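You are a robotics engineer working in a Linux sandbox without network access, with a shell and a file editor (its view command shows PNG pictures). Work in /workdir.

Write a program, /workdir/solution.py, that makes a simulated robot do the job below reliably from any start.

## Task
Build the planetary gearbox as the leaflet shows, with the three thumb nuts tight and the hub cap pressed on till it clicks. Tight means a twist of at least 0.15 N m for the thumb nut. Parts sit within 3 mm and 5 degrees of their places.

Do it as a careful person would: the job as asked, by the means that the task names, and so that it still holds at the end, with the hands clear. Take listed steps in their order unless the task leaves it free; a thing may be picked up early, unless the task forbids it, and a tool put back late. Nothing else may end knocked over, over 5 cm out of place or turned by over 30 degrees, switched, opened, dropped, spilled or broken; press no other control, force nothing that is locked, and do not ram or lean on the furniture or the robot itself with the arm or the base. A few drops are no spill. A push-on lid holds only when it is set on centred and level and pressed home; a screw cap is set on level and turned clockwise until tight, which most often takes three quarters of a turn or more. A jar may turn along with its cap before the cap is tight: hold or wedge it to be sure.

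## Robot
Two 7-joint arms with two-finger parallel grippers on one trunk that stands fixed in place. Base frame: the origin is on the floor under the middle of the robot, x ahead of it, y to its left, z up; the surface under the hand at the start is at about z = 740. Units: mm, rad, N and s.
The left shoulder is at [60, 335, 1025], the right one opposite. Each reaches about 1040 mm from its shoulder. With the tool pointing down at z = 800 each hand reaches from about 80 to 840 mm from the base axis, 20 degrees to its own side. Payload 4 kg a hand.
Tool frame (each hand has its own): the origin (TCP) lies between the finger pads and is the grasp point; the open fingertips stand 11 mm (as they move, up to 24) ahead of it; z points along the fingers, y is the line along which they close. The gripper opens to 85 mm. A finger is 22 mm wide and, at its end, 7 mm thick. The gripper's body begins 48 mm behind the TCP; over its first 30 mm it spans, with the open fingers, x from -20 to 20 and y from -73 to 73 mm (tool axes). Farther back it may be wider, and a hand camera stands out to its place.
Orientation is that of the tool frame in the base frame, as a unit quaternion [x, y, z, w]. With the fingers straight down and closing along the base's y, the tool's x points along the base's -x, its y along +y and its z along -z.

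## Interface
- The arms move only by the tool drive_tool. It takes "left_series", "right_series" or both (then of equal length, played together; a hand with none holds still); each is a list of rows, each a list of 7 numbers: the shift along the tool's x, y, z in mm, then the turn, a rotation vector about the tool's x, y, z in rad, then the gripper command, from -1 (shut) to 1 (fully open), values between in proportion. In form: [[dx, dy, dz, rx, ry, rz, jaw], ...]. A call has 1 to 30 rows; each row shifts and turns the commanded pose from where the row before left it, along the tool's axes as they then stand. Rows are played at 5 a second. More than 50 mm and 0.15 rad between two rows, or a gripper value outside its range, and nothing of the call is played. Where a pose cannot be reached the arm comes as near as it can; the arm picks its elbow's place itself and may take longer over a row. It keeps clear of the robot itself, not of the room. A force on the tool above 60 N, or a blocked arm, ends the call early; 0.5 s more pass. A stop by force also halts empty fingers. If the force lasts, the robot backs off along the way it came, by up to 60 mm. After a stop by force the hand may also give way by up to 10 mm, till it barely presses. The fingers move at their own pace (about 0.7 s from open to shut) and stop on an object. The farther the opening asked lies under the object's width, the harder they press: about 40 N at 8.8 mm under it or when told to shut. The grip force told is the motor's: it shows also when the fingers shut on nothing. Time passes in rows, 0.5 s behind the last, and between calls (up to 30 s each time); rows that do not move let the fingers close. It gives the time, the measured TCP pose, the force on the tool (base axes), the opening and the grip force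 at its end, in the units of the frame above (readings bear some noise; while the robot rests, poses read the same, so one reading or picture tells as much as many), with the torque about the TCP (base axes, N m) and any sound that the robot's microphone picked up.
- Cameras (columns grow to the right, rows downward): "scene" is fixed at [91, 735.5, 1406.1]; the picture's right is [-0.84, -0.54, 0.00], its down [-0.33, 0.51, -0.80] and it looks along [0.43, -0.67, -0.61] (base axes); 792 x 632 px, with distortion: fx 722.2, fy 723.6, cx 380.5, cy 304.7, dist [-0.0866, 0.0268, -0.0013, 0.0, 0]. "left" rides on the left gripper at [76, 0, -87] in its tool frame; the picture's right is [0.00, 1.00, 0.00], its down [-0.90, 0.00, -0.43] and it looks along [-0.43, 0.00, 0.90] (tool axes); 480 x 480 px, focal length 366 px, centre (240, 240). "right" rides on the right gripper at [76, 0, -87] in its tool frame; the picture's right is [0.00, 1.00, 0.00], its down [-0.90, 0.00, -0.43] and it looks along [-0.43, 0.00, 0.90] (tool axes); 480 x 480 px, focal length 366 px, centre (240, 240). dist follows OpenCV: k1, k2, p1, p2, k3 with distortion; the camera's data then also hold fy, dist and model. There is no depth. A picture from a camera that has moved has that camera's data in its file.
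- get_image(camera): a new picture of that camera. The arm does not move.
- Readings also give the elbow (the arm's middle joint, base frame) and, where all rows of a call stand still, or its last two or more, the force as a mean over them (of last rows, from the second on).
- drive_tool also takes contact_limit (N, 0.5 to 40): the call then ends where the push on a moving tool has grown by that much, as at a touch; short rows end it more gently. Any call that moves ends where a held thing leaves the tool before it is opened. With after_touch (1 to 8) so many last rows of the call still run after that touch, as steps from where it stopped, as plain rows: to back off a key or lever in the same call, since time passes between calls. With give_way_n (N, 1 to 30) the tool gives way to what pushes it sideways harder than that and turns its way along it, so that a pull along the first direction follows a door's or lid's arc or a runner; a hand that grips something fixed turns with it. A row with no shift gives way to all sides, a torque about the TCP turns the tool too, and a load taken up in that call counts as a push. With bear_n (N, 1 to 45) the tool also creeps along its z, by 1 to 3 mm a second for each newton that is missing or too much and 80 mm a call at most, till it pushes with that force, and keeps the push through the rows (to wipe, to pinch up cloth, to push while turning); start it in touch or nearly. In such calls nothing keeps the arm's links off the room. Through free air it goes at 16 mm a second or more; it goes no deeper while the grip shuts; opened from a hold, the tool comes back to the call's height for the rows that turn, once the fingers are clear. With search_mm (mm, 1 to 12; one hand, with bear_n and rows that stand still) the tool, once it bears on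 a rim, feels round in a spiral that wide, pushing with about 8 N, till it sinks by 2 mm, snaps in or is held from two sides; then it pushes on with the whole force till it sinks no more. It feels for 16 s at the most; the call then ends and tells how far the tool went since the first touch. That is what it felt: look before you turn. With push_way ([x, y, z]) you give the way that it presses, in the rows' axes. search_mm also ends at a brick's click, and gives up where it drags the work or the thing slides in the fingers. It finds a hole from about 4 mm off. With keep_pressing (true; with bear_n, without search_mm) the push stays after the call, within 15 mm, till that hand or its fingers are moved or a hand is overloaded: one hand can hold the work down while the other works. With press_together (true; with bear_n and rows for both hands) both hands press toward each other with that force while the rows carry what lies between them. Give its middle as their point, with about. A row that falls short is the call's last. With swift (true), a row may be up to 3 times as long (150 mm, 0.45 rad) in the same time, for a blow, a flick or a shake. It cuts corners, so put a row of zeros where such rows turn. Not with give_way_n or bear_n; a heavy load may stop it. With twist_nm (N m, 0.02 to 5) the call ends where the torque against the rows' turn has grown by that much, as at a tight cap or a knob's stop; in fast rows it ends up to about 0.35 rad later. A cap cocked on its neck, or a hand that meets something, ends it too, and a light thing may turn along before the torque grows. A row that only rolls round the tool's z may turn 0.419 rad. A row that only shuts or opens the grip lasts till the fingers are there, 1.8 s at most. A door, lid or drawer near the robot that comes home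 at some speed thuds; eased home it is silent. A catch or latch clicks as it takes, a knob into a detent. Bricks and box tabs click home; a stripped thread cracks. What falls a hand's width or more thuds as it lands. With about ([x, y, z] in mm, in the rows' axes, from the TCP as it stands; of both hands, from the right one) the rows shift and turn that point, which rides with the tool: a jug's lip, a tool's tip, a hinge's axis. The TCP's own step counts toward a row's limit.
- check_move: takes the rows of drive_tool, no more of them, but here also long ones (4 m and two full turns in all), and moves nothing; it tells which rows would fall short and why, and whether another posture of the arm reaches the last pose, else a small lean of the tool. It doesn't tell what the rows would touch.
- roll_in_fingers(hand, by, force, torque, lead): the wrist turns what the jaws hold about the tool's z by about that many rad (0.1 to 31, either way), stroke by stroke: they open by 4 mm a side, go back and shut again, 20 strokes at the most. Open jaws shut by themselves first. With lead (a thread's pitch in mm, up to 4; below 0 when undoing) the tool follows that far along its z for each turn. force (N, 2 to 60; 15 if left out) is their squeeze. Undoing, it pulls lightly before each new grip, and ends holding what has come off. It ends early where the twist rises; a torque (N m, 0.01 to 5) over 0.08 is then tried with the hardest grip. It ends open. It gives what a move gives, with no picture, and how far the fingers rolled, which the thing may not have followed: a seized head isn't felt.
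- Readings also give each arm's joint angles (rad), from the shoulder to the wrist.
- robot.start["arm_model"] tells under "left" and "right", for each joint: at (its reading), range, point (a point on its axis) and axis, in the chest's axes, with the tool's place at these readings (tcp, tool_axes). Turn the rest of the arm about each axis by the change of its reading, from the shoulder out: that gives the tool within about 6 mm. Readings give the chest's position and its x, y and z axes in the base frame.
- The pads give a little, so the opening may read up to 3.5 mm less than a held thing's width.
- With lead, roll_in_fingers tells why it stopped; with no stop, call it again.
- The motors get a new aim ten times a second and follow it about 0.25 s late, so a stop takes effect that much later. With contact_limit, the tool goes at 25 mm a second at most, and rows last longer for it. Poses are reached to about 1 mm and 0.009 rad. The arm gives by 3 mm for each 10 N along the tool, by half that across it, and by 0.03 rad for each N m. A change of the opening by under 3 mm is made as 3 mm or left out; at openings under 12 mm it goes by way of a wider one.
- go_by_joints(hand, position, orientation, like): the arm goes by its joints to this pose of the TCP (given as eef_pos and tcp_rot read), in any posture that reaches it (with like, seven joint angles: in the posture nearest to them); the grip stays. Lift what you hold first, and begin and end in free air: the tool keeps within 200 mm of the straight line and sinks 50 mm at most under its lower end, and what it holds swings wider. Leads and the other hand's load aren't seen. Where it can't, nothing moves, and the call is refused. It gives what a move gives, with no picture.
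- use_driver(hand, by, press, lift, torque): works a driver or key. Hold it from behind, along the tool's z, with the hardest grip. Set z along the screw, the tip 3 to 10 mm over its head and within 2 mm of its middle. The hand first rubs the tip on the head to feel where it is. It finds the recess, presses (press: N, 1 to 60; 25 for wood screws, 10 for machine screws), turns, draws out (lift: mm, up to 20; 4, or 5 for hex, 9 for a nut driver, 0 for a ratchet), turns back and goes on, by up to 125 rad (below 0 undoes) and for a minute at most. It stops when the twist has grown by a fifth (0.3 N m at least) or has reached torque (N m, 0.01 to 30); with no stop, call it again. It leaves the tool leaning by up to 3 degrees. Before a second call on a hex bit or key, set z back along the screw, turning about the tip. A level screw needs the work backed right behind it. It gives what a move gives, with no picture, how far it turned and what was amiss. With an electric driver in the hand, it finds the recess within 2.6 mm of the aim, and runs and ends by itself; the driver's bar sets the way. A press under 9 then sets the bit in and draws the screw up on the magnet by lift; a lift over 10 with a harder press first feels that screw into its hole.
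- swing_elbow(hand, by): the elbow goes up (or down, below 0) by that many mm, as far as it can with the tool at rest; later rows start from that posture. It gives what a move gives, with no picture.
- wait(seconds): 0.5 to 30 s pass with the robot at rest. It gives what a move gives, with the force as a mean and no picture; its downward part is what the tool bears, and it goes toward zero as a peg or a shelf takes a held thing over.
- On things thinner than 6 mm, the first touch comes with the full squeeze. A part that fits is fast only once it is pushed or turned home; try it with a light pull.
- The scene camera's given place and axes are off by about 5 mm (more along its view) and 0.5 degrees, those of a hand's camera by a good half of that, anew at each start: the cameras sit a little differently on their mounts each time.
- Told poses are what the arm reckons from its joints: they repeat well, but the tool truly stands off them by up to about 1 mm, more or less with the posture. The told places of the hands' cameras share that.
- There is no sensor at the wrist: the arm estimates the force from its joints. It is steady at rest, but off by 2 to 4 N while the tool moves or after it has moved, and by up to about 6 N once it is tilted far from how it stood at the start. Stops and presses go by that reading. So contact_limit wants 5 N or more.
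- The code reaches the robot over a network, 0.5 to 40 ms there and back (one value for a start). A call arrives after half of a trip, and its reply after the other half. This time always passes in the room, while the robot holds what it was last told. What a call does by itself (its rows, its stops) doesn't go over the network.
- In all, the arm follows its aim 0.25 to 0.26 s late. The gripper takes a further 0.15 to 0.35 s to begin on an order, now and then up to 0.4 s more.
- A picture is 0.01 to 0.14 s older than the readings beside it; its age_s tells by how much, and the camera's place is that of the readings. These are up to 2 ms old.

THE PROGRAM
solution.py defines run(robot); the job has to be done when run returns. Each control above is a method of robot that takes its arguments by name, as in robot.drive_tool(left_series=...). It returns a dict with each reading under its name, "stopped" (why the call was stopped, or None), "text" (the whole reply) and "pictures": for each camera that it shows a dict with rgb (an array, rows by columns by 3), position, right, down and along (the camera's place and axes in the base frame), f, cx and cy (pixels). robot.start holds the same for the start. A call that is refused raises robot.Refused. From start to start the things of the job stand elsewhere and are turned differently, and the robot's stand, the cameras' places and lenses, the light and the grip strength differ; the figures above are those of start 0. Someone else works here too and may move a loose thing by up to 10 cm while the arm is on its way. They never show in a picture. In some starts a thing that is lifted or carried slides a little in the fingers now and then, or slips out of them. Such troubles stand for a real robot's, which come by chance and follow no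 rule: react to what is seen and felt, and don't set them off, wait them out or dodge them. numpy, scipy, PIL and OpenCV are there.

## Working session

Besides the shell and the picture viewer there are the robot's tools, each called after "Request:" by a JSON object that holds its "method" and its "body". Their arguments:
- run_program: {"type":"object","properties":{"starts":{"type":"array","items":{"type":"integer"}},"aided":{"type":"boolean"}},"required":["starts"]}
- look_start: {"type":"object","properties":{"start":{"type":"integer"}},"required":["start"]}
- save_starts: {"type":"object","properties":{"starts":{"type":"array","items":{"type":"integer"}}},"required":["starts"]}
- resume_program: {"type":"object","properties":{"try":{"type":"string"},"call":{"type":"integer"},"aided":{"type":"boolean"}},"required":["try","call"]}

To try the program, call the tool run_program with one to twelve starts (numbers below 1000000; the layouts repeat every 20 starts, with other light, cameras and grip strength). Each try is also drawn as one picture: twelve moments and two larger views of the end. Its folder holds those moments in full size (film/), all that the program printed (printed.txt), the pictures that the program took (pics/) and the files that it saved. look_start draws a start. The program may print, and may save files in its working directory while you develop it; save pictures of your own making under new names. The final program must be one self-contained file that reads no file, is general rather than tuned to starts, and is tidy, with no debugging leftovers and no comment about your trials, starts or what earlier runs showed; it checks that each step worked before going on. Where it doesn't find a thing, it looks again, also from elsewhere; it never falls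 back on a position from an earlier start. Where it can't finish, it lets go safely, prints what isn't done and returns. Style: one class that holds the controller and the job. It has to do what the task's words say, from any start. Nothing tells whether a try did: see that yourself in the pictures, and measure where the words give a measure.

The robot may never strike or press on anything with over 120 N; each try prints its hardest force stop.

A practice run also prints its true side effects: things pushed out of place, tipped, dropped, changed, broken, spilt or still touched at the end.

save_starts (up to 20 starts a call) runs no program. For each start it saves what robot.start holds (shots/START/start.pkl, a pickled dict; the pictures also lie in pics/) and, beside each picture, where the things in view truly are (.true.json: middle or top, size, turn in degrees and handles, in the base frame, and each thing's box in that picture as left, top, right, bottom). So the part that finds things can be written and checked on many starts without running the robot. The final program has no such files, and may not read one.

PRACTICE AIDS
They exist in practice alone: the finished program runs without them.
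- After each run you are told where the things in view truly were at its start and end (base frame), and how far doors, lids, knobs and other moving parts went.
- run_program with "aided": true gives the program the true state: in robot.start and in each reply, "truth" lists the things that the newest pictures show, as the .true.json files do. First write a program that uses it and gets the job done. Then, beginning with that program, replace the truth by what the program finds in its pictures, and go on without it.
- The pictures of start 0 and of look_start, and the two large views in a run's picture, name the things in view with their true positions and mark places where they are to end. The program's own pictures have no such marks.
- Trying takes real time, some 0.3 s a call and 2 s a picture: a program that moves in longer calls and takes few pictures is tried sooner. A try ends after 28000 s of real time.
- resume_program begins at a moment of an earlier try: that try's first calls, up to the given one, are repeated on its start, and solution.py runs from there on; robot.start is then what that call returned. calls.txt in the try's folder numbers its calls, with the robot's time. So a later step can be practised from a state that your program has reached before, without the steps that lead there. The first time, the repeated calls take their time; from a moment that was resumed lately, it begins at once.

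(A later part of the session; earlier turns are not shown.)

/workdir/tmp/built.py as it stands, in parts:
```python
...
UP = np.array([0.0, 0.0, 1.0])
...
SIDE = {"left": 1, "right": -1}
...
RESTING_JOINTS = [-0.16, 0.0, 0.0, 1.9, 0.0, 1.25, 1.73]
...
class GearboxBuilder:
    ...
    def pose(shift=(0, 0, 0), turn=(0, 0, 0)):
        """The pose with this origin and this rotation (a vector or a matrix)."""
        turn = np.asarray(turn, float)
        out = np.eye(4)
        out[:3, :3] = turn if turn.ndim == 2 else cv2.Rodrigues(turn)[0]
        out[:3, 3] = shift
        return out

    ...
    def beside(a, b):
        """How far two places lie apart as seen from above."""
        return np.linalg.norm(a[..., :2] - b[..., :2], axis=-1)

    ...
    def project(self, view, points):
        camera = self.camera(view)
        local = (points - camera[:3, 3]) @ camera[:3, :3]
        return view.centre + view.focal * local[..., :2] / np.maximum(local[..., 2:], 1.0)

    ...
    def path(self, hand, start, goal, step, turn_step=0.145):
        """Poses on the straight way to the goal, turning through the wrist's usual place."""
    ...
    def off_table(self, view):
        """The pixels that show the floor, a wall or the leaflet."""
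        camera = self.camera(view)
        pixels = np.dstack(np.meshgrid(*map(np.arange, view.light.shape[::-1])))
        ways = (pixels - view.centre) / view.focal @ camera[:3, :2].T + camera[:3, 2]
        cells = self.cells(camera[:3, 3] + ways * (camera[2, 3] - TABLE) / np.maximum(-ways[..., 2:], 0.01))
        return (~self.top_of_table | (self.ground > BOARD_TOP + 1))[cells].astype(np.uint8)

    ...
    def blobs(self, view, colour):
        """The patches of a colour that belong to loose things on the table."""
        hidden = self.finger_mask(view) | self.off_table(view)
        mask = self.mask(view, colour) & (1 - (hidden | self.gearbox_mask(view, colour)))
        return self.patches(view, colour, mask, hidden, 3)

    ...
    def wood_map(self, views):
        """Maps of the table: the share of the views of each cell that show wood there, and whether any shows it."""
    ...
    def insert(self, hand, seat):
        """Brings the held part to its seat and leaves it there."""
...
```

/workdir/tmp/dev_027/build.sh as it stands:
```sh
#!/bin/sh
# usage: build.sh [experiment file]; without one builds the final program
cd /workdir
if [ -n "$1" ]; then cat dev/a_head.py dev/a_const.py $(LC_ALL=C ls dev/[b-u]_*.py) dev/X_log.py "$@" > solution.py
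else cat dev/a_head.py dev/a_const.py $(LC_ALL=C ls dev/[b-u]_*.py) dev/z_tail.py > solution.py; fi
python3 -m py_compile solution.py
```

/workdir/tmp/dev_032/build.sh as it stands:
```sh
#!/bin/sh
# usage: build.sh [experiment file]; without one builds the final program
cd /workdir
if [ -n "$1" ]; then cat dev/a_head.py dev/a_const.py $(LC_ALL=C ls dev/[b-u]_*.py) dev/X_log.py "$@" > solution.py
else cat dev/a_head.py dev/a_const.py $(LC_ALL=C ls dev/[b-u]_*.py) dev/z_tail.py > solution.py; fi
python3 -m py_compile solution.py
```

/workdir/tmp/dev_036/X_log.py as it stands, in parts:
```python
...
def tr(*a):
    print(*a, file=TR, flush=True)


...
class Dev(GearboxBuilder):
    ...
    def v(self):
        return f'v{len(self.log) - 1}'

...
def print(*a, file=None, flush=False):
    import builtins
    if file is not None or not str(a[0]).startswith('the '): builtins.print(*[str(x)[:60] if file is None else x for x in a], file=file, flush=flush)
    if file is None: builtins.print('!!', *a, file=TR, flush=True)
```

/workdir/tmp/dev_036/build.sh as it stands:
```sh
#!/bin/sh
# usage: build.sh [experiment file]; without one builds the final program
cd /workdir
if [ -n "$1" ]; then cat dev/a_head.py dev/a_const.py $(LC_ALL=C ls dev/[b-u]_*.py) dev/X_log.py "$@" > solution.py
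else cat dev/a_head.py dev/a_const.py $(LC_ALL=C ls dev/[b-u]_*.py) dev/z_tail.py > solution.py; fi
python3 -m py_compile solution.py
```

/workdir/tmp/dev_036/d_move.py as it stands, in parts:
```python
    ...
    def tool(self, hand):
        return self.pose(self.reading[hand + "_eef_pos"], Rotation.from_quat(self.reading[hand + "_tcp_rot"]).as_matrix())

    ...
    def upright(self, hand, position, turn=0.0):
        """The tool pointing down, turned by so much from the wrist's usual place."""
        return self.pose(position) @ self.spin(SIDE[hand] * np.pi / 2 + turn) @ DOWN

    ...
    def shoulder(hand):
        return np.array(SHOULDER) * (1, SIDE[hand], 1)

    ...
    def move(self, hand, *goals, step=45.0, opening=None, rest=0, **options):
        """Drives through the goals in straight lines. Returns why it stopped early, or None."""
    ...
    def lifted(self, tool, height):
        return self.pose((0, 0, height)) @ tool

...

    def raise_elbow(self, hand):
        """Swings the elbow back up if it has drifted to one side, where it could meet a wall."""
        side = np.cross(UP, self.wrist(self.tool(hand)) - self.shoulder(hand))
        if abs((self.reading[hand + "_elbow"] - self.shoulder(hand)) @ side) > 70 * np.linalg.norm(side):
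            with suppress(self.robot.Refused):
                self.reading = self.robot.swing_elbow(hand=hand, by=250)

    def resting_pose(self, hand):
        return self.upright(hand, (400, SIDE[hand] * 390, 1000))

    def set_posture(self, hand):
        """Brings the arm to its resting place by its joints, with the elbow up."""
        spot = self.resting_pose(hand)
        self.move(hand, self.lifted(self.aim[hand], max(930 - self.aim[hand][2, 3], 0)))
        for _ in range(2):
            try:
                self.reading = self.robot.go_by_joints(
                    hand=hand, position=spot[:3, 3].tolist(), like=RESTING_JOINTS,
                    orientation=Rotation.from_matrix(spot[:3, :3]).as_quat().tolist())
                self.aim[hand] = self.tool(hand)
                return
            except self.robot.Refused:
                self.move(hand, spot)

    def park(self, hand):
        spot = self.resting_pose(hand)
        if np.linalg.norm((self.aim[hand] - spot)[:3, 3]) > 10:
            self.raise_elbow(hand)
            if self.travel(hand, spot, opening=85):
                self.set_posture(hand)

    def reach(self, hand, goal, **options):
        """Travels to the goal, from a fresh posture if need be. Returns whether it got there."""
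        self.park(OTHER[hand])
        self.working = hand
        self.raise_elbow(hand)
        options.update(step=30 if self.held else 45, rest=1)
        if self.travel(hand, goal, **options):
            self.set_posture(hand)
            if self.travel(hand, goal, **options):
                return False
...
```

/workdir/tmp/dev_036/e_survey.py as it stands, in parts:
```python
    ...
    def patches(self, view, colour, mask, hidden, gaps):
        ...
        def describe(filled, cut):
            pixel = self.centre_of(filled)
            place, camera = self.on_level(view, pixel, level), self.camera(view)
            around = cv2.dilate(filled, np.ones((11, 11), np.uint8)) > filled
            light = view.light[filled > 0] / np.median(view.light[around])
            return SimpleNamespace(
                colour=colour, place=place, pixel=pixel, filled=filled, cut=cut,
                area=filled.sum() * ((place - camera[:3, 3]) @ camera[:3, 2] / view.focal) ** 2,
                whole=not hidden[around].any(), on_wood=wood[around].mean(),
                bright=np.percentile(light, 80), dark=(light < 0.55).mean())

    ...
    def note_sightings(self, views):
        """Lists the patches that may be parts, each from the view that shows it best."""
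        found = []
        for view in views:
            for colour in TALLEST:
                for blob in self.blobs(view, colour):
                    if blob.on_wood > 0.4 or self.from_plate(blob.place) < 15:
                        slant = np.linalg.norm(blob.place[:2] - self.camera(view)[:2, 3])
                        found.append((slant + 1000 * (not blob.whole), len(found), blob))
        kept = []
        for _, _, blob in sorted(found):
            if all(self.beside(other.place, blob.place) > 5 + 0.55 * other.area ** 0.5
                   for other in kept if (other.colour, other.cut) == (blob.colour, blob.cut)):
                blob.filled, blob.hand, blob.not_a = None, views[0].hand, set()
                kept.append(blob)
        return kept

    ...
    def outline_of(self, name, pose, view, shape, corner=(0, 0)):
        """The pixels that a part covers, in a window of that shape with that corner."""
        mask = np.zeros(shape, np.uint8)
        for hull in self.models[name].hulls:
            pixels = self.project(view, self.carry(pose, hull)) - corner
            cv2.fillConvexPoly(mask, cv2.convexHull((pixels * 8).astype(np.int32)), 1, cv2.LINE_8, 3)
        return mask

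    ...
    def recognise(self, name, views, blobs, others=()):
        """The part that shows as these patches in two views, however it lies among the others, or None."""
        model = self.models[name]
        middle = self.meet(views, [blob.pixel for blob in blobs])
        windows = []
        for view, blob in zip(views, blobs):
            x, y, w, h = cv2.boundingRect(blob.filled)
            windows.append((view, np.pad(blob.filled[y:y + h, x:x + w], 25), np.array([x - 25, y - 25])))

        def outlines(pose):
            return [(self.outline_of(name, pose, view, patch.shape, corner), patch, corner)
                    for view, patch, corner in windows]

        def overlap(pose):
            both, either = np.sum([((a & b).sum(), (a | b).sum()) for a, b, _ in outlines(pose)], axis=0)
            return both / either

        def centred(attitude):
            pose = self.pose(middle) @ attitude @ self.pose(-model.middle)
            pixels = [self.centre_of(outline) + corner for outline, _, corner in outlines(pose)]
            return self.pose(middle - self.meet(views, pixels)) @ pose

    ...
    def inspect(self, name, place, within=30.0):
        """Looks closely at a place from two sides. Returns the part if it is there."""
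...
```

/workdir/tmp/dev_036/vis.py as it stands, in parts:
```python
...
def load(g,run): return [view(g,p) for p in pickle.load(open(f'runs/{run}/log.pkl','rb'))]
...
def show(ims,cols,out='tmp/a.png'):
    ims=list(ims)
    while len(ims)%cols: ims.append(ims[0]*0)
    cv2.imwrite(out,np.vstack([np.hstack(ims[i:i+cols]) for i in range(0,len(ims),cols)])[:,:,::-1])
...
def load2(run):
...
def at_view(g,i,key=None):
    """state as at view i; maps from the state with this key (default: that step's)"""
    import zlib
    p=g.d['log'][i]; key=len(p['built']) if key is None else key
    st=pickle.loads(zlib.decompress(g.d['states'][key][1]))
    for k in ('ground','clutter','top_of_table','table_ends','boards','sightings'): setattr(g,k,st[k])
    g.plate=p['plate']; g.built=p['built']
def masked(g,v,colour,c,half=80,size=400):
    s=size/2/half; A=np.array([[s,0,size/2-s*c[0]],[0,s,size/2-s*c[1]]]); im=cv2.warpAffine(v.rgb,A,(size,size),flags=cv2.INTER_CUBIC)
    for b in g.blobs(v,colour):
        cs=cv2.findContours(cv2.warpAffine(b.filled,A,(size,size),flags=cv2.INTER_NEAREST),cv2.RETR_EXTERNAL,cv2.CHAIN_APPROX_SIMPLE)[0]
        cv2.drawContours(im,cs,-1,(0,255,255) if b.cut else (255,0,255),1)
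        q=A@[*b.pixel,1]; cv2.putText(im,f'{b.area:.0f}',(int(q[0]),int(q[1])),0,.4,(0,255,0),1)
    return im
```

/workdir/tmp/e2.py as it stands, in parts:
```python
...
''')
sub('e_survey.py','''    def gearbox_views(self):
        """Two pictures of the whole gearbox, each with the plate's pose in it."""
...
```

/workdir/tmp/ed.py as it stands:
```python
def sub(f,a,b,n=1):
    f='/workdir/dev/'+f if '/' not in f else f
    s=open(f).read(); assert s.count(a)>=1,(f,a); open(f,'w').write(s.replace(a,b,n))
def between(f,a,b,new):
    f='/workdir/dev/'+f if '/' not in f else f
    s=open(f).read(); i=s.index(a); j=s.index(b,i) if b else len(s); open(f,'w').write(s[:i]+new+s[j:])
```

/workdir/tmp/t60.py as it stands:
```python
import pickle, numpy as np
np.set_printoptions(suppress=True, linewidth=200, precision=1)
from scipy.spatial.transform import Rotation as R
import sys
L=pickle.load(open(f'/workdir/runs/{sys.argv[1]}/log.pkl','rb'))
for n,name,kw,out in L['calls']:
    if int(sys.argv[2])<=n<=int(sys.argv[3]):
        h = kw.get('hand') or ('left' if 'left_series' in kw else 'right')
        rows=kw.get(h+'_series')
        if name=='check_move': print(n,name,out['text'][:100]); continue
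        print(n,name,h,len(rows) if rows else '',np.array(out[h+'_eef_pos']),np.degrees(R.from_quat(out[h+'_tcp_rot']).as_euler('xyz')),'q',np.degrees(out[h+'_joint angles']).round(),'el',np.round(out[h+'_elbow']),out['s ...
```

```bash
cd /workdir && python3 tmp/t60.py 037_start41 436 456 | cut -c1-170; echo; python3 tmp/t60.py 037_start41 744 758 | cut -c1-170; grep -n "== [6-8] " runs/037_start41/trace.txt; python3 - <<'E'
import pickle, numpy as np
np.set_printoptions(suppress=True, linewidth=200, precision=2)
s=pickle.load(open('/workdir/shots/0/start.pkl','rb'))
for h in ('left','right'):
    m=s['arm_model'][h]
    print(h, {k:v for k,v in m.items() if k!='joints'} if isinstance(m,dict) else m)
    if 'joints' in m:
        for j in m['joints']: print(j)
E
```

```text
437 drive_tool left 3 [547.3 295.  851.1] [-179.9   -0.1  -90.2] q [11. 36. 11. 94. -9. 50. 94.] el [ 306.  287. 1363.]  
439 check_move every row is in reach
440 drive_tool left 8 [522.7 269.7 802.7] [180.   39.1 -69.7] q [40. 59. 30. 77.  4. 74. 50.] el [ 342.  100. 1236.]  
442 drive_tool left 7 [515.6 288.9 774.6] [-180.    39.   -69.7] q [39. 61. 30. 80.  4. 68. 50.] el [ 351.  103. 1227.]  
443 drive_tool left 1 [515.5 289.  774.5] [-180.    39.   -69.7] q [39. 61. 30. 80.  4. 68. 50.] el [ 351.  103. 1227.]  
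444 drive_tool left 3 [515.3 288.5 799.4] [-180.    39.   -69.7] q [39. 58. 30. 80.  5. 70. 50.] el [ 343.  108. 1243.]  
445 swing_elbow left  [515.5 288.4 798.9] [-180.    39.   -69.7] q [31. 56. 15. 80. 17. 72. 41.] el [ 362.  153. 1258.]  t: 569.0
446 drive_tool left 16 [425.5 115.7 786.4] [-180.   -51.1  -75.1] q [-43.  72. -58. 132. -18. -10. 109.] el [ 347.  609. 1156.]  
447 drive_tool left 10 [425.5 115.6 767.3] [-179.7  -51.3  -75.3] q [-43.  76. -57. 131. -16. -12. 110.] el [ 353.  613. 1132.] stopped in row 10 (left hand): the force o
448 drive_tool left 1 [425.5 115.6 767.3] [-179.7  -51.3  -75.3] q [-43.  76. -57. 131. -16. -12. 110.] el [ 353.  613. 1132.]  
449 drive_tool left 3 [418.2 143.6 789.9] [-179.7  -51.3  -75.3] q [-48.  71. -57. 133. -15.  -6. 109.] el [ 319.  631. 1165.]  
450 swing_elbow left  [418.1 143.2 789.8] [-179.8  -51.4  -75.5] q [-19.  51. -13. 134.  81. -42.   7.] el [ 367.  441. 1291.]  t: 582.4
451 drive_tool left 9 [595.   48.2 848.5] [-179.9    0.1  -76.1] q [  47.   55.   43.   67.  144.  -71. -110.] el [ 301.   82. 1265.]  
452 drive_tool left 2 [594.3  50.8 846.1] [-179.8   -0.   -76.1] q [  47.   55.   43.   68.  144.  -70. -109.] el [ 301.   82. 1265.]  
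453 drive_tool left 2 [595.1  50.4 845. ] [-179.8   -0.   -76.1] q [  47.   55.   43.   68.  144.  -70. -109.] el [ 301.   82. 1264.]  
455 swing_elbow left  [595.3  50.3 845.2] [-179.8   -0.   -76.1] q [  37.   51.   19.   67.  164.  -65. -121.] el [ 325.  140. 1290.]  t: 589.3
456 drive_tool left 6 [610.2  91.4 894.1] [-179.9    0.3  -38.6] q [  41.   50.   38.   65.  151.  -74. -147.] el [ 311.  124. 1292.]  

744 swing_elbow left  [602.9  96.7 875.8] [179.8  -0.2 -38.3] q [  28.   46.    9.   69.  172.  -66. -160.] el [ 333.  193. 1315.]  t: 972.3
745 drive_tool left 8 [557.4 246.1 843.5] [179.7   0.2 -90. ] q [ 23.  40.  21.  91. 163. -53. -85.] el [ 312.  230. 1347.]  
747 drive_tool left 3 [622.3 191.  843.8] [179.8   0.1 -90. ] q [ 28.  49.  29.  74. 156. -63. -87.] el [ 344.  183. 1298.]  
749 check_move every row is in reach
750 swing_elbow left  [622.3 191.  843.8] [179.8   0.  -90. ] q [ 25.  48.  23.  74. 161. -62. -91.] el [ 347.  200. 1304.]  t: 984.1
751 drive_tool left 13 [525.6 236.  800.3] [-173.3   47.1 -162.4] q [ 47.  47.  27. 140. 163.  43. -34.] el [ 275.  105. 1307.]  
753 drive_tool left 7 [550.7 239.9 776.5] [-173.3   47.1 -162.4] q [ 39.  51.  19. 136. 160.  45. -28.] el [ 317.  128. 1290.]  
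754 drive_tool left 1 [549.8 239.6 776.5] [-173.2   47.1 -162.5] q [ 39.  51.  19. 136. 160.  45. -28.] el [ 316.  127. 1290.]  
755 drive_tool left 3 [550.5 239.6 801.3] [-173.1   47.1 -162.3] q [ 38.  45.  17. 136. 158.  42. -22.] el [ 301.  150. 1319.]  
756 drive_tool left 18 [434.2 119.9 788. ] [ 179.8  -43.2 -105.2] q [ 12.  49.  17. 110. 115. -63. -21.] el [ 373.  269. 1300.]  
757 drive_tool left 10 [434.5 119.5 769.6] [ 179.8  -43.2 -105.2] q [ 12.  51.  16. 110. 113. -61. -19.] el [ 385.  269. 1286.] stopped in row 10 (left hand): the force o
758 drive_tool left 1 [434.5 119.5 769.6] [ 179.8  -43.2 -105.2] q [ 12.  51.  16. 110. 113. -61. -19.] el [ 385.  269. 1286.]  
111:== 6 call 377 t472 real 821
127:== 7 call 421 t532 real 930
149:== 8 call 513 t670 real 1159
left {'at': [-0.03421, 0.23422, -0.53564, 1.52961, 0.12008, 1.41023, 2.63213], 'range': [[-3.05433, 3.05433], [-2.19911, 2.19911], [-3.05433, 3.05433], [0.03491, 2.53073], [-3.05433, 3.05433], [-2.04204, 2.04204], [-3.05433, 3.05433]], 'point': [[60.0, 330.0, -128.4], [59.8, 335.4, 0.0], [108.4, 343.4, 204.6], [154.2, 339.5, 410.0], [330.9, 233.7, 377.6], [422.2, 182.6, 360.7], [422.2, 182.4, 193.2]], 'axis': [[0.0, 0.0, -1.0], [-0.0342, 0.9994, 0.0], [0.2319, 0.0079, 0.9727], [0.4668, 0.8764, -0.1184], [0.8622, -0.4808, -0.1594], [0.487, 0.8734, -0.0002], [0.0003, -0.0004, -1.0]], 'slides': [False, False, False, False, False, False, False], 'tcp': [422.2, 182.4, 51.2], 'tool_axes': [[-1.0, -0.0008, -0.0003], [-0.0008, 1.0, -0.0004], [0.0003, -0.0004, -1.0]]}
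right {'at': [-0.32585, 0.26634, -0.88139, 1.56713, 0.207, 1.40551, 2.56843], 'range': [[-3.05433, 3.05433], [-2.19911, 2.19911], [-3.05433, 3.05433], [0.03491, 2.53073], [-3.05433, 3.05433], [-2.04204, 2.04204], [-3.05433, 3.05433]], 'point': [[60.0, -330.0, -128.4], [58.3, -335.1, 0.0], [108.7, -358.9, 203.0], [158.0, -371.2, 407.2], [327.6, -254.5, 374.3], [415.4, -197.8, 357.0], [415.3, -197.5, 189.5]], 'axis': [[0.0, 0.0, 1.0], [0.3202, 0.9474, 0.0], [-0.2494, 0.0843, -0.9647], [-0.5016, 0.8409, 0.2032], [-0.8293, -0.5343, 0.1639], [-0.5416, 0.8407, 0.0005], [-0.0003, -0.0007, 1.0]], 'slides': [False, False, False, False, False, False, False], 'tcp': [415.4, -197.4, 47.5], 'tool_axes': [[-1.0, 0.0009, -0.0003], [0.0009, 1.0, 0.0007], [0.0003, 0.0007, -1.0]]}
```

```bash
cd /workdir && cat tmp/ed.py; cat > tmp/t62.py <<'E'
__import__('sys').path.insert(0,'/workdir/dev')
from vis import *
g,V=load2('037_start47')
ims=[]
for i in (364,365,375,376):
    at_view(g,i,17); v=V[i]
    c=g.project(v,np.array([634,316,751.]))
    print(i,[(b.place.round(),round(b.area),b.cut,b.whole,round(float(b.bright),2),round(b.on_wood,2)) for b in g.blobs(v,'grey') if g.beside(b.place,np.array([634,316]))<50])
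    im=masked(g,v,'grey',c); ims.append(im)
    o=v.rgb.copy(); o[g.off_table(v)>0]//=2; v.rgb=o; ims.append(masked(g,v,'grey',c))
show(ims,4)
E
python3 tmp/t62.py
```

```text
def sub(f,a,b,n=1):
    f='/workdir/dev/'+f if '/' not in f else f
    s=open(f).read(); assert s.count(a)>=1,(f,a); open(f,'w').write(s.replace(a,b,n))
def between(f,a,b,new):
    f='/workdir/dev/'+f if '/' not in f else f
    s=open(f).read(); i=s.index(a); j=s.index(b,i) if b else len(s); open(f,'w').write(s[:i]+new+s[j:])
364 [(array([629., 316., 756.]), 43, False, False, 1.38, np.float64(0.61)), (array([631., 307., 756.]), 4, False, False, 1.09, np.float64(0.62))]
365 [(array([633., 314., 756.]), 125, False, False, 1.61, np.float64(0.66))]
375 [(array([629., 316., 756.]), 44, False, False, 1.4, np.float64(0.63)), (array([631., 307., 756.]), 6, False, False, 1.26, np.float64(0.6))]
376 [(array([633., 313., 756.]), 116, False, False, 1.6, np.float64(0.68))]
```

View /workdir/tmp/a.png

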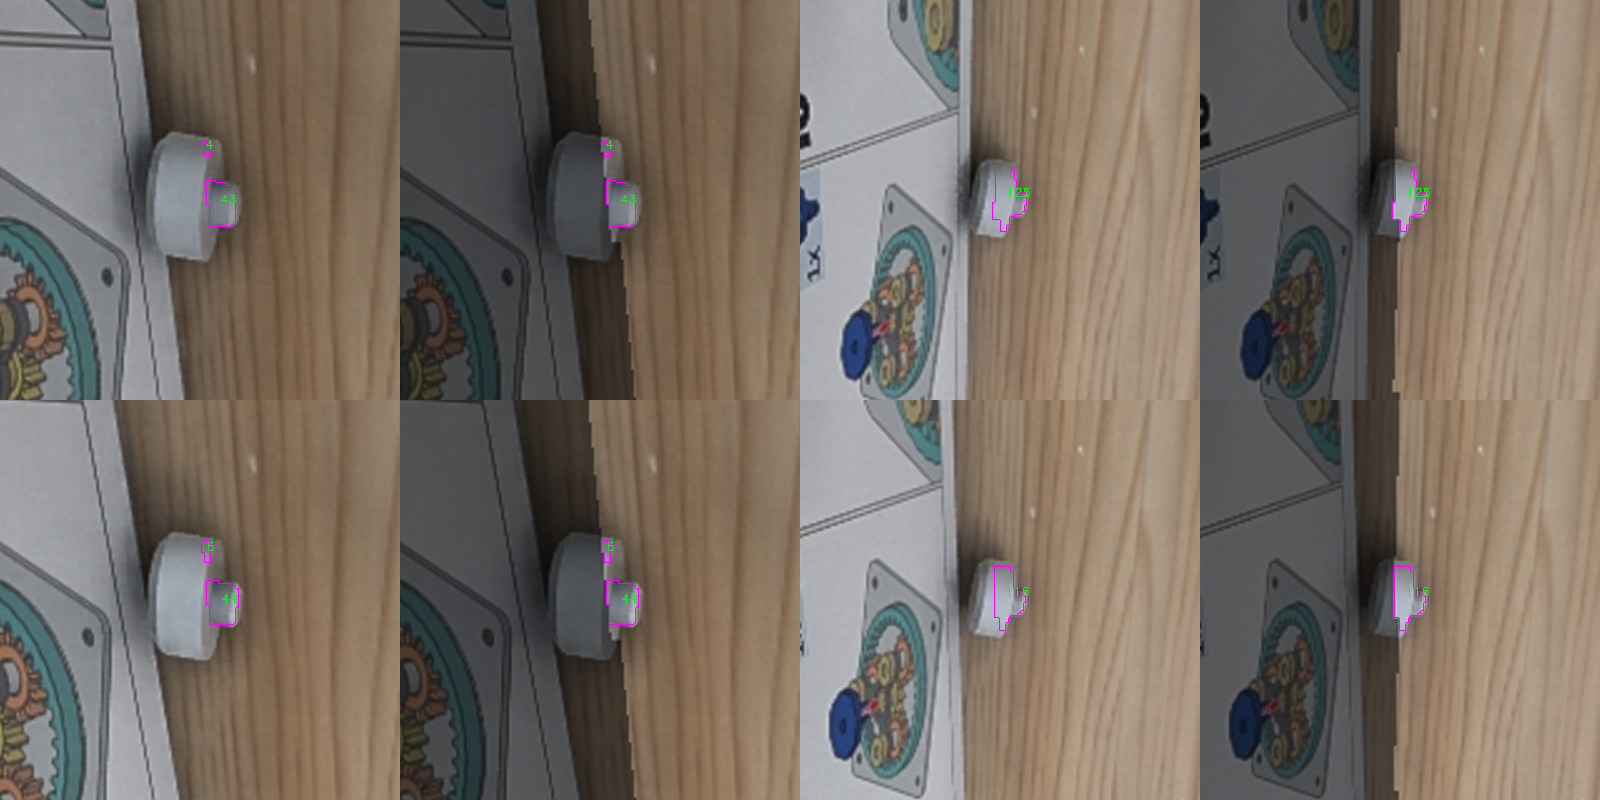

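```bash
cd /workdir && cat > tmp/t63.py <<'E'
import pickle, numpy as np, glob, re
np.set_printoptions(suppress=True, linewidth=200, precision=0)
for f in sorted(glob.glob('/workdir/runs/0[23]*/trace.txt')):
    if int(f.split('/')[-2][:3])<24: continue
    lines=open(f).read().split('\n'); name=''
    for k,l in enumerate(lines):
        if re.fullmatch(r'[a-z]+',l): name=l
        if 'left the tool' in l and not any('DROP' in x for x in lines[k-2:k]):
            m=re.search(r'pos(\[.*?\]).*row (\d+)',l)
            nxt=[x.strip()[:75] for x in lines[k+1:k+40] if re.match(r'  (inspect|fallen)',x) and not x.rstrip().endswith('None') and 'None' not in x][:1]
            prev=[x.strip()[:22] for x in lines[:k] if x.startswith('  plan')][-1]
            print(f.split('/')[-2],name,prev,m.group(1),'row',m.group(2),nxt)
E
python3 tmp/t63.py | cut -c1-190; grep -c SLID runs/03[36]*/trace.txt | tr '\n' ' '
```

```text
024_start13 bearing plan left seats cost 0 [517.7 521.3 771.4] row 1 ['inspect v47 [517. 521. 744.] [511.71 524.02 740.18] tilt 0 s0.82']
026_start1 nut plan left seats cost 0 [439.8 102.7 838.5] row 4 ['inspect v138 [440. 103. 748.] [430.14 100.73 739.7 ] tilt 0 s0.62']
026_start10 bearing plan left seats cost 0 [608.   17.6 829. ] row 16 ['inspect v37 [453. 330. 756.] [454.78 330.26 755.37] tilt 0 s0.80']
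026_start9 bearing plan left seats cost 1 [471.4 191.3 829.1] row 5 ['inspect v37 [402. 380. 756.] [404.63 379.25 755.63] tilt 0 s0.81']
026_start9 wheel plan right seats cost  [ 401.6 -238.6  868.5] row 7 ['inspect v207 [ 402. -239.  748.] [ 380.28 -283.38  753.1 ] tilt 61 s0.61']
027_start2 bearing plan right seats cost  [405.6 121.1 795.4] row 2 ['inspect v62 [404. 182. 756.] [405.54 180.2  756.22] tilt 0 s0.83']
027_start7 bearing plan left seats cost 8 [347.5 357.  830.1] row 5 ['inspect v73 [325. 404. 756.] [324.42 405.01 749.12] tilt 0 s0.74']
028_start30 nut plan left seats cost 1 [582.7  38.8 833.9] row 13 ['inspect v146 [ 406. -186.  756.] [ 407.04 -186.46  742.56] tilt 17 s0.58']
028_start30 nut plan left SHIFT cost 1 [514.6  96.4 844.8] row 5 ['inspect v244 [515.  96. 749.] [507.82 115.76 755.32] tilt 180 s0.60']
033_start0 bearing plan left seats cost 1 [561.   68.5 827.2] row 14 ['inspect v36 [403. 209. 756.] [405.11 210.46 754.96] tilt 0 s0.82']
033_start27 bearing plan left SHIFT cost 1 [309.1 237.4 832.2] row 5 ['inspect v29 [303. 441. 756.] [304.66 439.83 754.73] tilt 0 s0.81']
033_start31 spider plan right seats cost  [ 652.4 -293.   828.5] row 7 ['inspect v137 [ 649. -351.  756.] [ 649.36 -352.67  749.  ] tilt 0 s0.65']
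033_start9 spacer plan left seats cost 3 [368.  350.2 807.6] row 3 ['inspect v114 [368. 350. 749.] [369.22 350.58 749.08] tilt 0 s0.61']
034_start27 spacer plan left SHIFT cost 2 [344.6 205.  843.4] row 11 ['inspect v201 [345. 205. 749.] [338.2  189.46 756.92] tilt 18 s0.46']
034_start41 spacer plan left SHIFT cost 2 [489.5 367.1 842.2] row 4 ['inspect v190 [490. 367. 749.] [438.55 378.68 735.87] tilt 30 s0.49']
034_start41 spacer plan left SHIFT cost 3 [459.7 278.2 846. ] row 6 ['inspect v201 [460. 278. 749.] [444.74 262.37 741.  ] tilt 20 s0.48']
034_start41 spacer plan left SHIFT cost 8 [588.  218.1 844.1] row 8 ['inspect v213 [681. 253. 756.] [667.25 236.05 778.4 ] tilt 11 s0.65']
034_start43 spacer plan left seats cost 7 [642.1  72.8 838.4] row 6 ['inspect v137 [684. 386. 756.] [684.49 379.04 745.57] tilt 84 s0.62']
034_start43 spacer plan left SHIFT cost 2 [554.  224.  841.9] row 7 ['inspect v162 [731. 115. 756.] [726.24 111.97 748.84] tilt 0 s0.65']
034_start43 spacer plan right SHIFT cost  [662.3   7.5 791.4] row 3 ['fallen v175 [-33.84  37.3   14.51] tilt 88 s0.48 17s']
034_start43 spacer plan left SHIFT cost 6 [660.7  11.7 795.1] row 3 ['fallen v198 [-35.79  33.71  14.24] tilt 90 s0.51 13s']
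034_start57 bearing plan left seats cost 3 [376.2 110.7 831.5] row 4 ['inspect v43 [376. 111. 749.] [354.61 120.12 754.81] tilt 0 s0.84']
037_start27 bearing plan left seats cost 8 [441.1 216.5 829.9] row 10 ['inspect v41 [441. 216. 749.] [414.46 261.59 749.54] tilt 0 s0.77']
037_start40 bearing plan left seats cost 1 [551.4  44.7 829.7] row 8 ['fallen v37 [ -2.77 109.35  -0.4 ] tilt 0 s0.65 14s']
037_start40 spacer plan left seats cost 0 [598.3 196.5 839.7] row 12 ['inspect v181 [598. 196. 749.] [602.25 222.66 755.35] tilt 88 s0.58']
037_start41 nut plan left seats cost 0 [470.  160.3 826.9] row 14 ['inspect v265 [502. -78. 756.] [500.52 -79.22 749.1 ] tilt 0 s0.62']
037_start41 nut plan left seats cost 0 [506.9 262.2 928. ] row 7 ['inspect v292 [407. -70. 756.] [407.23 -71.53 743.36] tilt 19 s0.67']
037_start45 spider plan right seats cost  [ 533.8 -286.8  826.6] row 7 ['inspect v163 [ 534. -287.  749.] [ 546.07 -329.52  749.04] tilt 0 s0.63']
037_start47 nut plan right SHIFT cost  [409.2 -33.2 787.9] row 3 ['fallen v226 [109.2  -75.15  13.27] tilt 180 s0.59 25s']
037_start53 bearing plan left SHIFT cost 1 [275.2 133.2 831.7] row 10 ['inspect v62 [275. 133. 749.] [283.92 170.11 749.38] tilt 0 s0.77']
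037_start53 spider plan right seats cost  [ 490.6 -135.8  828.5] row 6 ['inspect v239 [ 487. -192.  756.] [ 487.4  -192.94  749.06] tilt 0 s0.66']
037_start53 nut plan right seats cost  [ 483.3 -284.8  836.3] row 9 ['inspect v315 [ 483. -285.  749.] [ 486.42 -278.64  752.69] tilt 25 s0.65']
037_start53 nut plan right SHIFT cost  [ 378.6 -106.4  840. ] row 10 ['inspect v320 [ 379. -106.  749.] [ 421.48 -150.89  761.28] tilt 89 s0.60']
037_start53 nut plan right seats cost  [317.8  61.  840.1] row 6 ['inspect v332 [318.  61. 749.] [290.34  70.42 752.21] tilt 89 s0.56']
runs/033_start0/trace.txt:0 runs/033_start25/trace.txt:3 runs/033_start27/trace.txt:0 runs/033_start31/trace.txt:0 runs/033_start34/trace.txt:1 runs/033_start35/trace.txt:0 runs/033_start6/trace.txt:0 runs/033_start9/trace.txt:3 runs/036_start16/trace.txt:0 runs/036_start18/trace.txt:0 runs/036_start19/trace.txt:0 runs/036_start21/trace.txt:3 runs/036_start23/trace.txt:2 runs/036_start33/trace.txt:0 runs/036_start37/trace.txt:1 runs/036_start9/trace.txt:2 
```

```bash
cd /workdir && cat tmp/t57.py; cat > tmp/t64.py <<'E'
__import__('sys').path.insert(0,'/workdir/dev')
from vis import *
g,V=load2('037_start47')
at_view(g,364,17)
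views=[V[i] for i in range(len(V)) if i<30 and V.tags[i][1] in ('look_at',) and V.tags[i][2] in('<listcomp>','from_above','calibrate')]
print([(i,V.tags[i]) for i in range(22)])
g.plate=g.d['log'][20]['plate']
wood,seen=g.wood_map(V[3:19])
r=slice(int((590-150)/2),int((670-150)/2)); c=int((316+860)/2)
print(np.arange(590,670,2)); print(wood[r,c]); print(g.ground[r,c]-740)
E
python3 tmp/t64.py
```

```text
import sys; sys.path.insert(0,'/workdir/dev')
from vis import *
import re,glob,time
# replay inspections (two-view ones) with the present code; print those that differ
runs=sorted(sum((glob.glob('runs/'+p) for p in sys.argv[1:]),[])); n=0
for run in runs:
    run=run[5:]; g,V=load2(run); name=None; log=g.d['log']; seen=set()
    g.chart_clutter=lambda *a:None; g.nearer_hand=lambda p:'left'
    for line in open(f'runs/{run}/trace.txt'):
        if line.strip() in SHAPES: name=line.strip()
        m=re.match(r'  inspect v(\d+) \[(.*?)\] (None|\[(.*?)\] tilt (\d+) s(.*))',line)
        if not m: continue
        i=int(m[1]); place=np.array(m[2].split(),float); two=i-1 not in seen and log[i-1]['tag'][2]=='inspect'; seen.add(i)
        if not two or (m[3]!='None' and int(m[5])<3 and float(m[6])>.52): continue
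        at_view(g,i); it=iter([V[i-1],V[i]]); g.look_at=lambda *a:next(it)
        p=g.inspect(name,place,30 if m[3]=='None' else 50); n+=1
        old=None if m[3]=='None' else np.array(m[4].split(),float)
        if (p is None)!=(old is None) or p and (np.linalg.norm(p.pose[:3,3]-old)>2.5 or abs(np.degrees(g.tilt(p.pose))-int(m[5]))>6):
            print(run,i,name,'old',m[3],'new',p and f'{p.pose[:3,3]} tilt {np.degrees(g.tilt(p.pose)):.0f} s{p.support:.2f}',flush=True)
print(n)
[(0, ('', 'look_at', 'from_above', 'find_plate')), (1, ('', 'look_at', 'from_above', 'find_plate')), (2, ('', 'look_at', 'find_plate', 'find_plate')), (3, ('', 'look_at', 'calibrate', 'look_round')), (4, ('', 'look_at', 'calibrate', 'look_round')), (5, ('', 'look_at', 'calibrate', 'look_round')), (6, ('', 'look_at', 'calibrate', 'look_round')), (7, ('', 'look_at', 'from_above', 'overview')), (8, ('', 'look_at', 'from_above', 'overview')), (9, ('', 'look_at', 'from_above', 'overview')), (10, ('', 'look_at', 'from_above', 'overview')), (11, ('', 'look_at', 'calibrate', 'look_round')), (12, ('', 'look_at', 'calibrate', 'look_round')), (13, ('', 'look_at', 'calibrate', 'look_round')), (14, ('', 'look_at', 'calibrate', 'look_round')), (15, ('', 'look_at', 'from_above', 'overview')), (16, ('', 'look_at', 'from_above', 'overview')), (17, ('', 'look_at', 'from_above', 'overview')), (18, ('', 'look_at', 'from_above', 'overview')), (19, ('bearing', 'look_at', 'gearbox_views', 'install')), (20, ('bearing', 'look_at', 'gearbox_views', 'install')), (21, ('bearing', 'look_at', 'inspect', 'inspect'))]
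[590 592 594 596 598 600 602 604 606 608 610 612 614 616 618 620 622 624 626 628 630 632 634 636 638 640 642 644 646 648 650 652 654 656 658 660 662 664 666 668]
[1. 1. 1. 1. 1. 1. 1. 1. 1. 1. 1. 1. 1. 1. 1. 1. 1. 1. 1. 1. 1. 0. 0. 0. 0. 0. 0. 0. 0. 0. 0. 0. 0. 0. 0. 0. 0. 0. 0. 0.]
[ 0.    0.    0.    0.    0.    0.    0.    0.    0.    0.    0.    0.    0.    0.    0.    0.    0.    0.    0.    0.    0.    3.82  7.64 11.46 15.28 19.1  22.92 26.74 30.56 34.38 38.2  42.02 45.84
 49.66 53.48 57.3  61.12 64.94 68.76 72.58]
```

```bash
cd /workdir && cat > tmp/e1.py <<'E'
from ed import *
sub('e_survey.py','''colour=colour, place=place, pixel=pixel, filled=filled, cut=cut,''','''colour=colour, place=place, pixel=pixel, filled=filled, hidden=hidden, cut=cut,''')
sub('e_survey.py','''blob.filled, blob.hand, blob.not_a = None, views[0].hand, set()''','''blob.filled, blob.hidden, blob.hand, blob.not_a = None, None, views[0].hand, set()''')
sub('e_survey.py','''            x, y, w, h = cv2.boundingRect(blob.filled)
            windows.append((view, np.pad(blob.filled[y:y + h, x:x + w], 25), np.array([x - 25, y - 25])))

        def outlines(pose):
            return [(self.outline_of(name, pose, view, patch.shape, corner), patch, corner)
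                    for view, patch, corner in windows]
''','''            x, y, w, h = cv2.boundingRect(blob.filled)
            patch, shown = (np.pad(mask, 40)[y:y + h + 80, x:x + w + 80] for mask in (blob.filled, 1 - blob.hidden))
            windows.append((view, patch, shown, np.array([x - 40, y - 40])))

        def outlines(pose):
            return [(self.outline_of(name, pose, view, patch.shape, corner) & shown, patch, corner)
                    for view, patch, shown, corner in windows]
''')
E
PYTHONPATH=tmp python3 tmp/e1.py; cat > tmp/t65.py <<'E'
__import__('sys').path.insert(0,'/workdir/dev')
from vis import *
g,V=load2('037_start47'); g.chart_clutter=lambda *a:None; g.nearer_hand=lambda p:'left'
for i in (365,376):
    at_view(g,i,17); it=iter([V[i-1],V[i]]); g.look_at=lambda *a:next(it)
    p=g.inspect('cap',np.array([628,316,756.]))
    print(p and (p.pose,p.support))
E
python3 tmp/t65.py
```

```text
(array([[  0.02,   0.17,   0.99, 626.81],
       [  0.02,   0.98,  -0.17, 317.09],
       [ -1.  ,   0.03,   0.01, 751.08],
       [  0.  ,   0.  ,   0.  ,   1.  ]]), 0.569184282185011)
(array([[ -0.04,   0.16,   0.99, 626.9 ],
       [ -0.27,   0.95,  -0.17, 317.2 ],
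       [ -0.96,  -0.27,   0.  , 749.62],
       [  0.  ,   0.  ,   0.  ,   1.  ]]), 0.5970739821314253)
```

```bash
cd /workdir && (python3 tmp/t57.py '037_start4[0-7]' '037_start27' '037_start53' '036*' > tmp/r57a.txt 2>&1; python3 tmp/t57.py '034_start27' '034_start41' '034_start43' '034_start53' '034_start48' > tmp/r57b.txt 2>&1 ) & sleep 20; cat > tmp/e2.py <<'E'
from ed import *
between('d_move.py','    def raise_elbow(self, hand):','    def park(self, hand):','''    def resting_pose(self, hand):
        return self.upright(hand, (400, SIDE[hand] * 390, 1000))

    def set_posture(self, hand):
        """Brings the arm to its resting place by its joints, with the elbow up and the wrist bent down.

        Where that is refused, it tries again from that place, and then with the wrist held nearly straight.
        """
        spot = self.resting_pose(hand)
        wrist = self.wrist(spot)
        straight = self.pose(wrist, (0, -1.0, 0)) @ self.pose(-wrist) @ spot
        clear = self.lifted(self.aim[hand], max(930 - self.aim[hand][2, 3], 0))
        for start, goal in ((clear, spot), (spot, spot), (straight, straight)):
            self.move(hand, start)
            with suppress(self.robot.Refused):
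                self.reading = self.robot.go_by_joints(
                    hand=hand, position=goal[:3, 3].tolist(), like=RESTING_JOINTS,
                    orientation=Rotation.from_matrix(goal[:3, :3]).as_quat().tolist())
                self.aim[hand] = self.tool(hand)
                break
        self.move(hand, spot)

    def mend_posture(self, hand):
        """Undoes a wrist that has turned over, and an elbow that has drifted aside, where it could meet a wall."""
        roll, bend = self.reading[hand + "_joint angles"][4:6]
        side = np.cross(UP, self.wrist(self.tool(hand)) - self.shoulder(hand))
        if not self.held and (bend < 0.2 or abs(roll) > 2.0):
            self.set_posture(hand)
        elif abs((self.reading[hand + "_elbow"] - self.shoulder(hand)) @ side) > 70 * np.linalg.norm(side):
            with suppress(self.robot.Refused):
                self.reading = self.robot.swing_elbow(hand=hand, by=250)

''')
sub('d_move.py','self.raise_elbow(hand)','self.mend_posture(hand)',5)
E
PYTHONPATH=tmp python3 tmp/e2.py; cat > dev/E11.py <<'E'


def run(robot):
    g = Dev(robot)
    def q(h, t): tr(t, h, g.robot.n, g.tool(h)[:3, 3], np.degrees(g.reading[h + '_joint angles']).round(), np.round(g.reading[h + '_elbow']))
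    real = robot.go_by_joints
    class R2:
        def __getattr__(s, n): return getattr(robot, n)
        def go_by_joints(s, **kw):
            try: out = real(**kw); tr('   gbj ok', out['t']); return out
            except robot.Refused as e: tr('   refused', str(e)[:300]); raise
    g.robot.r = R2()
    try:
        for h in SIDE:
            g.set_posture(h); q(h, 'rest')
        for h in SIDE:
            spot = g.resting_pose(h); wrist = g.wrist(spot)
            straight = g.pose(wrist, (0, -1.0, 0)) @ g.pose(-wrist) @ spot
            for roll, q7 in ((3.0, -1.4), (-3.0, -1.4)):
                tr(g.move(h, straight)); q(h, 'straight')
                like = list(g.reading[h + '_joint angles']); like[4:] = roll, -like[5], q7
                try:
                    g.reading = g.robot.go_by_joints(hand=h, position=straight[:3, 3].tolist(), like=like, orientation=Rotation.from_matrix(straight[:3, :3]).as_quat().tolist())
                    g.aim[h] = g.tool(h)
                except robot.Refused: pass
                q(h, 'flipped')
                tr(g.move(h, g.upright(h, (520, SIDE[h] * 150, 900), 0.5 * roll / 3))); q(h, 'down')
                g.mend_posture(h); q(h, 'mended')
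    except Exception as e:
        tr('!! CRASH', traceback.format_exc())
E
sh dev/build.sh dev/E11.py
```

```text
(no output)
```

Request:
{"method": "run_program", "body": {"starts": [7]}}

```text
start 7: the program ran to its end; ended at 130 s after 30 calls; force stops 0; side effects: none; picture: runs/038_start7/film.png
truly, at the start (base frame, mm): gearbox plate middle [486.0, 84.0, 766.0], turned -92.0 degrees; ball bearing middle [305.0, 440.0, 758.0], turned -90.0 degrees; ball bearing middle [305.0, 380.0, 758.0], turned -90.0 degrees; ball bearing middle [305.0, 320.0, 758.0], turned -90.0 degrees; ball bearing middle [305.0, 260.0, 758.0], turned -90.0 degrees; planet gear middle [278.0, 515.0, 747.0], turned 60.0 degrees; gear spacer middle [466.0, 508.0, 749.0], turned -134.0 degrees; planet gear middle [463.0, 224.0, 756.0], turned -1.0 degrees; gear spacer middle [271.0, 342.0, 758.0], turned -148.0 degrees; planet gear middle [328.0, 168.0, 747.0], turned 136.0 degrees; gear spacer middle [479.0, 351.0, 758.0], turned 92.0 degrees; sun gear middle [549.0, 507.0, 752.0], turned 34.0 degrees; ring gear middle [463.0, -90.0, 756.0], turned 83.0 degrees; spider plate middle [502.0, -256.0, 758.0], turned -71.0 degrees; hand wheel middle [391.0, -220.0, 772.0], turned 22.0 degrees; thumb nut middle [326.0, -86.0, 756.0], turned -50.0 degrees
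truly, at the end (base frame, mm): gearbox plate middle [486.0, 84.0, 766.0], turned -92.0 degrees; ball bearing middle [305.0, 440.0, 758.0], turned -90.0 degrees; ball bearing middle [305.0, 380.0, 758.0], turned -90.0 degrees; ball bearing middle [305.0, 320.0, 758.0], turned -90.0 degrees; ball bearing middle [305.0, 260.0, 758.0], turned -90.0 degrees; planet gear middle [278.0, 515.0, 747.0], turned 60.0 degrees; gear spacer middle [466.0, 508.0, 749.0], turned -134.0 degrees; planet gear middle [463.0, 224.0, 756.0], turned -1.0 degrees; gear spacer middle [271.0, 342.0, 758.0], turned -148.0 degrees; planet gear middle [328.0, 168.0, 747.0], turned 136.0 degrees; gear spacer middle [479.0, 351.0, 758.0], turned 92.0 degrees; sun gear middle [549.0, 507.0, 752.0], turned 34.0 degrees; ring gear middle [463.0, -90.0, 756.0], turned 83.0 degrees; spider plate middle [502.0, -256.0, 758.0], turned -71.0 degrees; hand wheel middle [391.0, -220.0, 772.0], turned 22.0 degrees; thumb nut middle [326.0, -86.0, 756.0], turned -50.0 degrees
```

```bash
cd /workdir && cat runs/038_start7/trace.txt | cut -c1-260; cat tmp/r57a.txt
```

```text
   gbj ok 8.2
rest left 3 [ 399.3  389.6 1000.5] [ -6.   8.   5. 107.  -1.  66. 101.] [ 119.  342. 1441.]
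   gbj ok 12.5
rest right 6 [ 400.7 -390.2 1000.2] [-11.   8.  -1. 106.   1.  65. 100.] [ 119. -347. 1441.]
None
straight left 7 [ 660.6  390.7 1141.1] [-24.   9. -16. 106. -33.  10. 129.] [ 117.  361. 1441.]
   gbj ok 25.5
flipped left 8 [ 660.7  390.1 1142.7] [-32.  10. -26. 106. 154.  -9. -57.] [ 115.  372. 1440.]
None
down left 9 [520.  149.1 900. ] [  51.   40.   49.   90.  148.  -65. -113.] [ 239.  125. 1346.]
   gbj ok 40.8
mended left 12 [ 400.1  389.8 1000.3] [ -7.   8.   4. 107.  -0.  65. 101.] [ 119.  343. 1441.]
None
straight left 13 [ 659.3  390.3 1142.8] [-25.   9. -17. 106. -32.  10. 128.] [ 114.  361. 1441.]
   gbj ok 55.6
flipped left 14 [ 660.   390.2 1142.9] [ -50.   13.  -47.  105. -161.   -9.  -99.] [ 112.  402. 1436.]
None
down left 15 [520.8 148.9 899.7] [  -5.   41.  -46.   89. -148.  -64. -109.] [ 332.  363. 1344.]
   gbj ok 70.0
mended left 18 [ 399.9  389.7 1000.7] [-12.   8.  -3. 107.   0.  65. 100.] [ 117.  348. 1441.]
None
straight right 19 [ 661.4 -389.9 1142.1] [-21.   9. -13. 106. -34.  11. 129.] [ 117. -358. 1441.]
   gbj ok 82.9
flipped right 20 [ 660.3 -390.5 1142.9] [-29.   9. -22. 106. 153. -10. -57.] [ 115. -367. 1440.]
None
down right 21 [ 519.3 -149.6  898.4] [ 40.  35.  29.  91. 162. -60. -67.] [ 250. -180. 1369.]
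   gbj ok 97.5
mended right 24 [ 400.  -389.5  999.4] [-11.   8.  -2. 106.   1.  65.  99.] [ 119. -347. 1441.]
None
straight right 25 [ 661.1 -390.6 1141.3] [-22.   9. -14. 106. -34.  10. 130.] [ 117. -359. 1441.]
   gbj ok 112.5
flipped right 26 [ 660.5 -389.7 1142.4] [ -48.   13.  -45.  105. -166.   -9.  -94.] [ 113. -400. 1436.]
None
down right 27 [ 519.9 -148.4  900.8] [   4.   36.  -28.   89. -162.  -59. -156.] [ 304. -317. 1367.]
   gbj ok 129.1
mended right 30 [ 400.3 -390.1 1000. ] [-12.   8.  -2. 107.   1.  65. 100.] [ 117. -347. 1441.]
```

View /workdir/runs/038_start7/film.png

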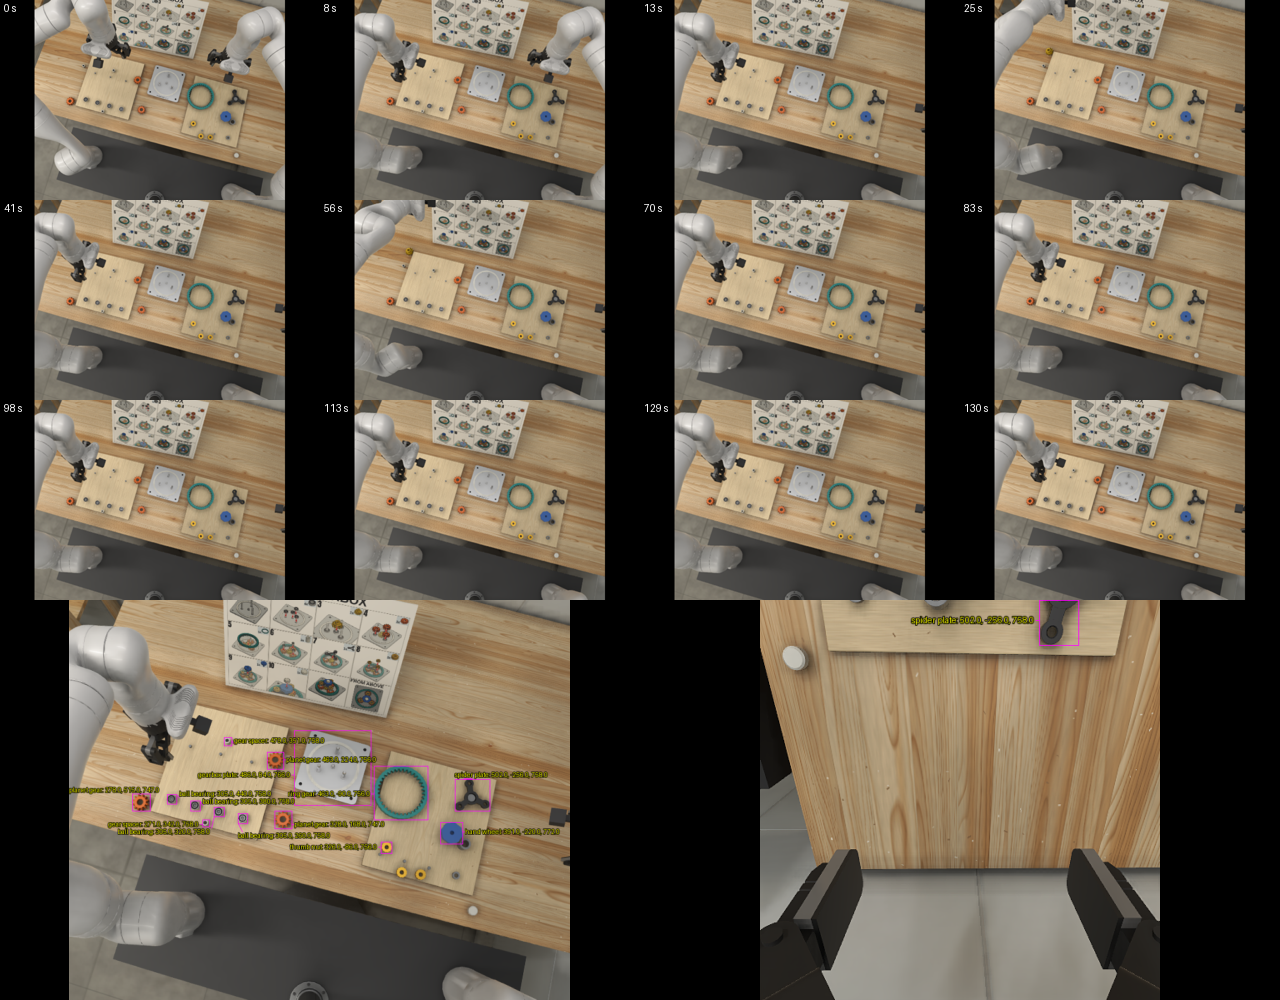

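```bash
cd /workdir && grep -nE "^ *(88[4-9]|89[0-3])\b" runs/037_start41/calls.txt | cut -c1-200; wc -l runs/037_start41/calls.txt; grep -c go_by runs/037_start41/calls.txt; grep -n go_by runs/037_start41/calls.txt | head -5 | cut -c1-250; cat dev/resume.sh; cat dev/R.py
```

```text
884:884 1169.9 s drive_tool
885:885 1171.8 s swing_elbow
886:886 1174.4 s drive_tool
887:887 1175.6 s drive_tool
888:888 1178.7 s drive_tool
889:889 1179.5 s drive_tool
890:890 1183.0 s drive_tool
891:891 1183.7 s drive_tool
892:892 1184.6 s swing_elbow
893:893 1188.5 s drive_tool
1112 runs/037_start41/calls.txt
2
2:2 8.4 s go_by_joints
4:4 11.9 s go_by_joints
#!/bin/sh
# resume.sh RUN KEY COUNT : builds the resume program, prints the call number
cd /workdir; printf "\nRUN, KEY, COUNT = '%s', %s, %s\n" "$1" "$2" "$3" > tmp/rp.py; sh dev/build.sh tmp/rp.py dev/R.py; grep "^== $(echo $2 | tr -d "'") call" runs/$1/trace.txt


def run(robot):
    g = Dev(robot)
    try:
        g.restore(RUN, KEY)
        g.robot.start.update(left_eef_pos=[422, 183, 1076], right_eef_pos=[415, -197, 1072])
        first = len(g.built) - str(KEY).startswith('f')
        for number in range(first, min(first + COUNT, len(LEAFLET))):
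            tr('step', number, g.do_step(number))
        g.withdraw()
    except Unfinished as e:
        print(e)
    except Exception as e:
        tr('!! CRASH', traceback.format_exc()); print('CRASH', repr(e)[:200])
    finally:
        g.keep('end')
        g.save()
```

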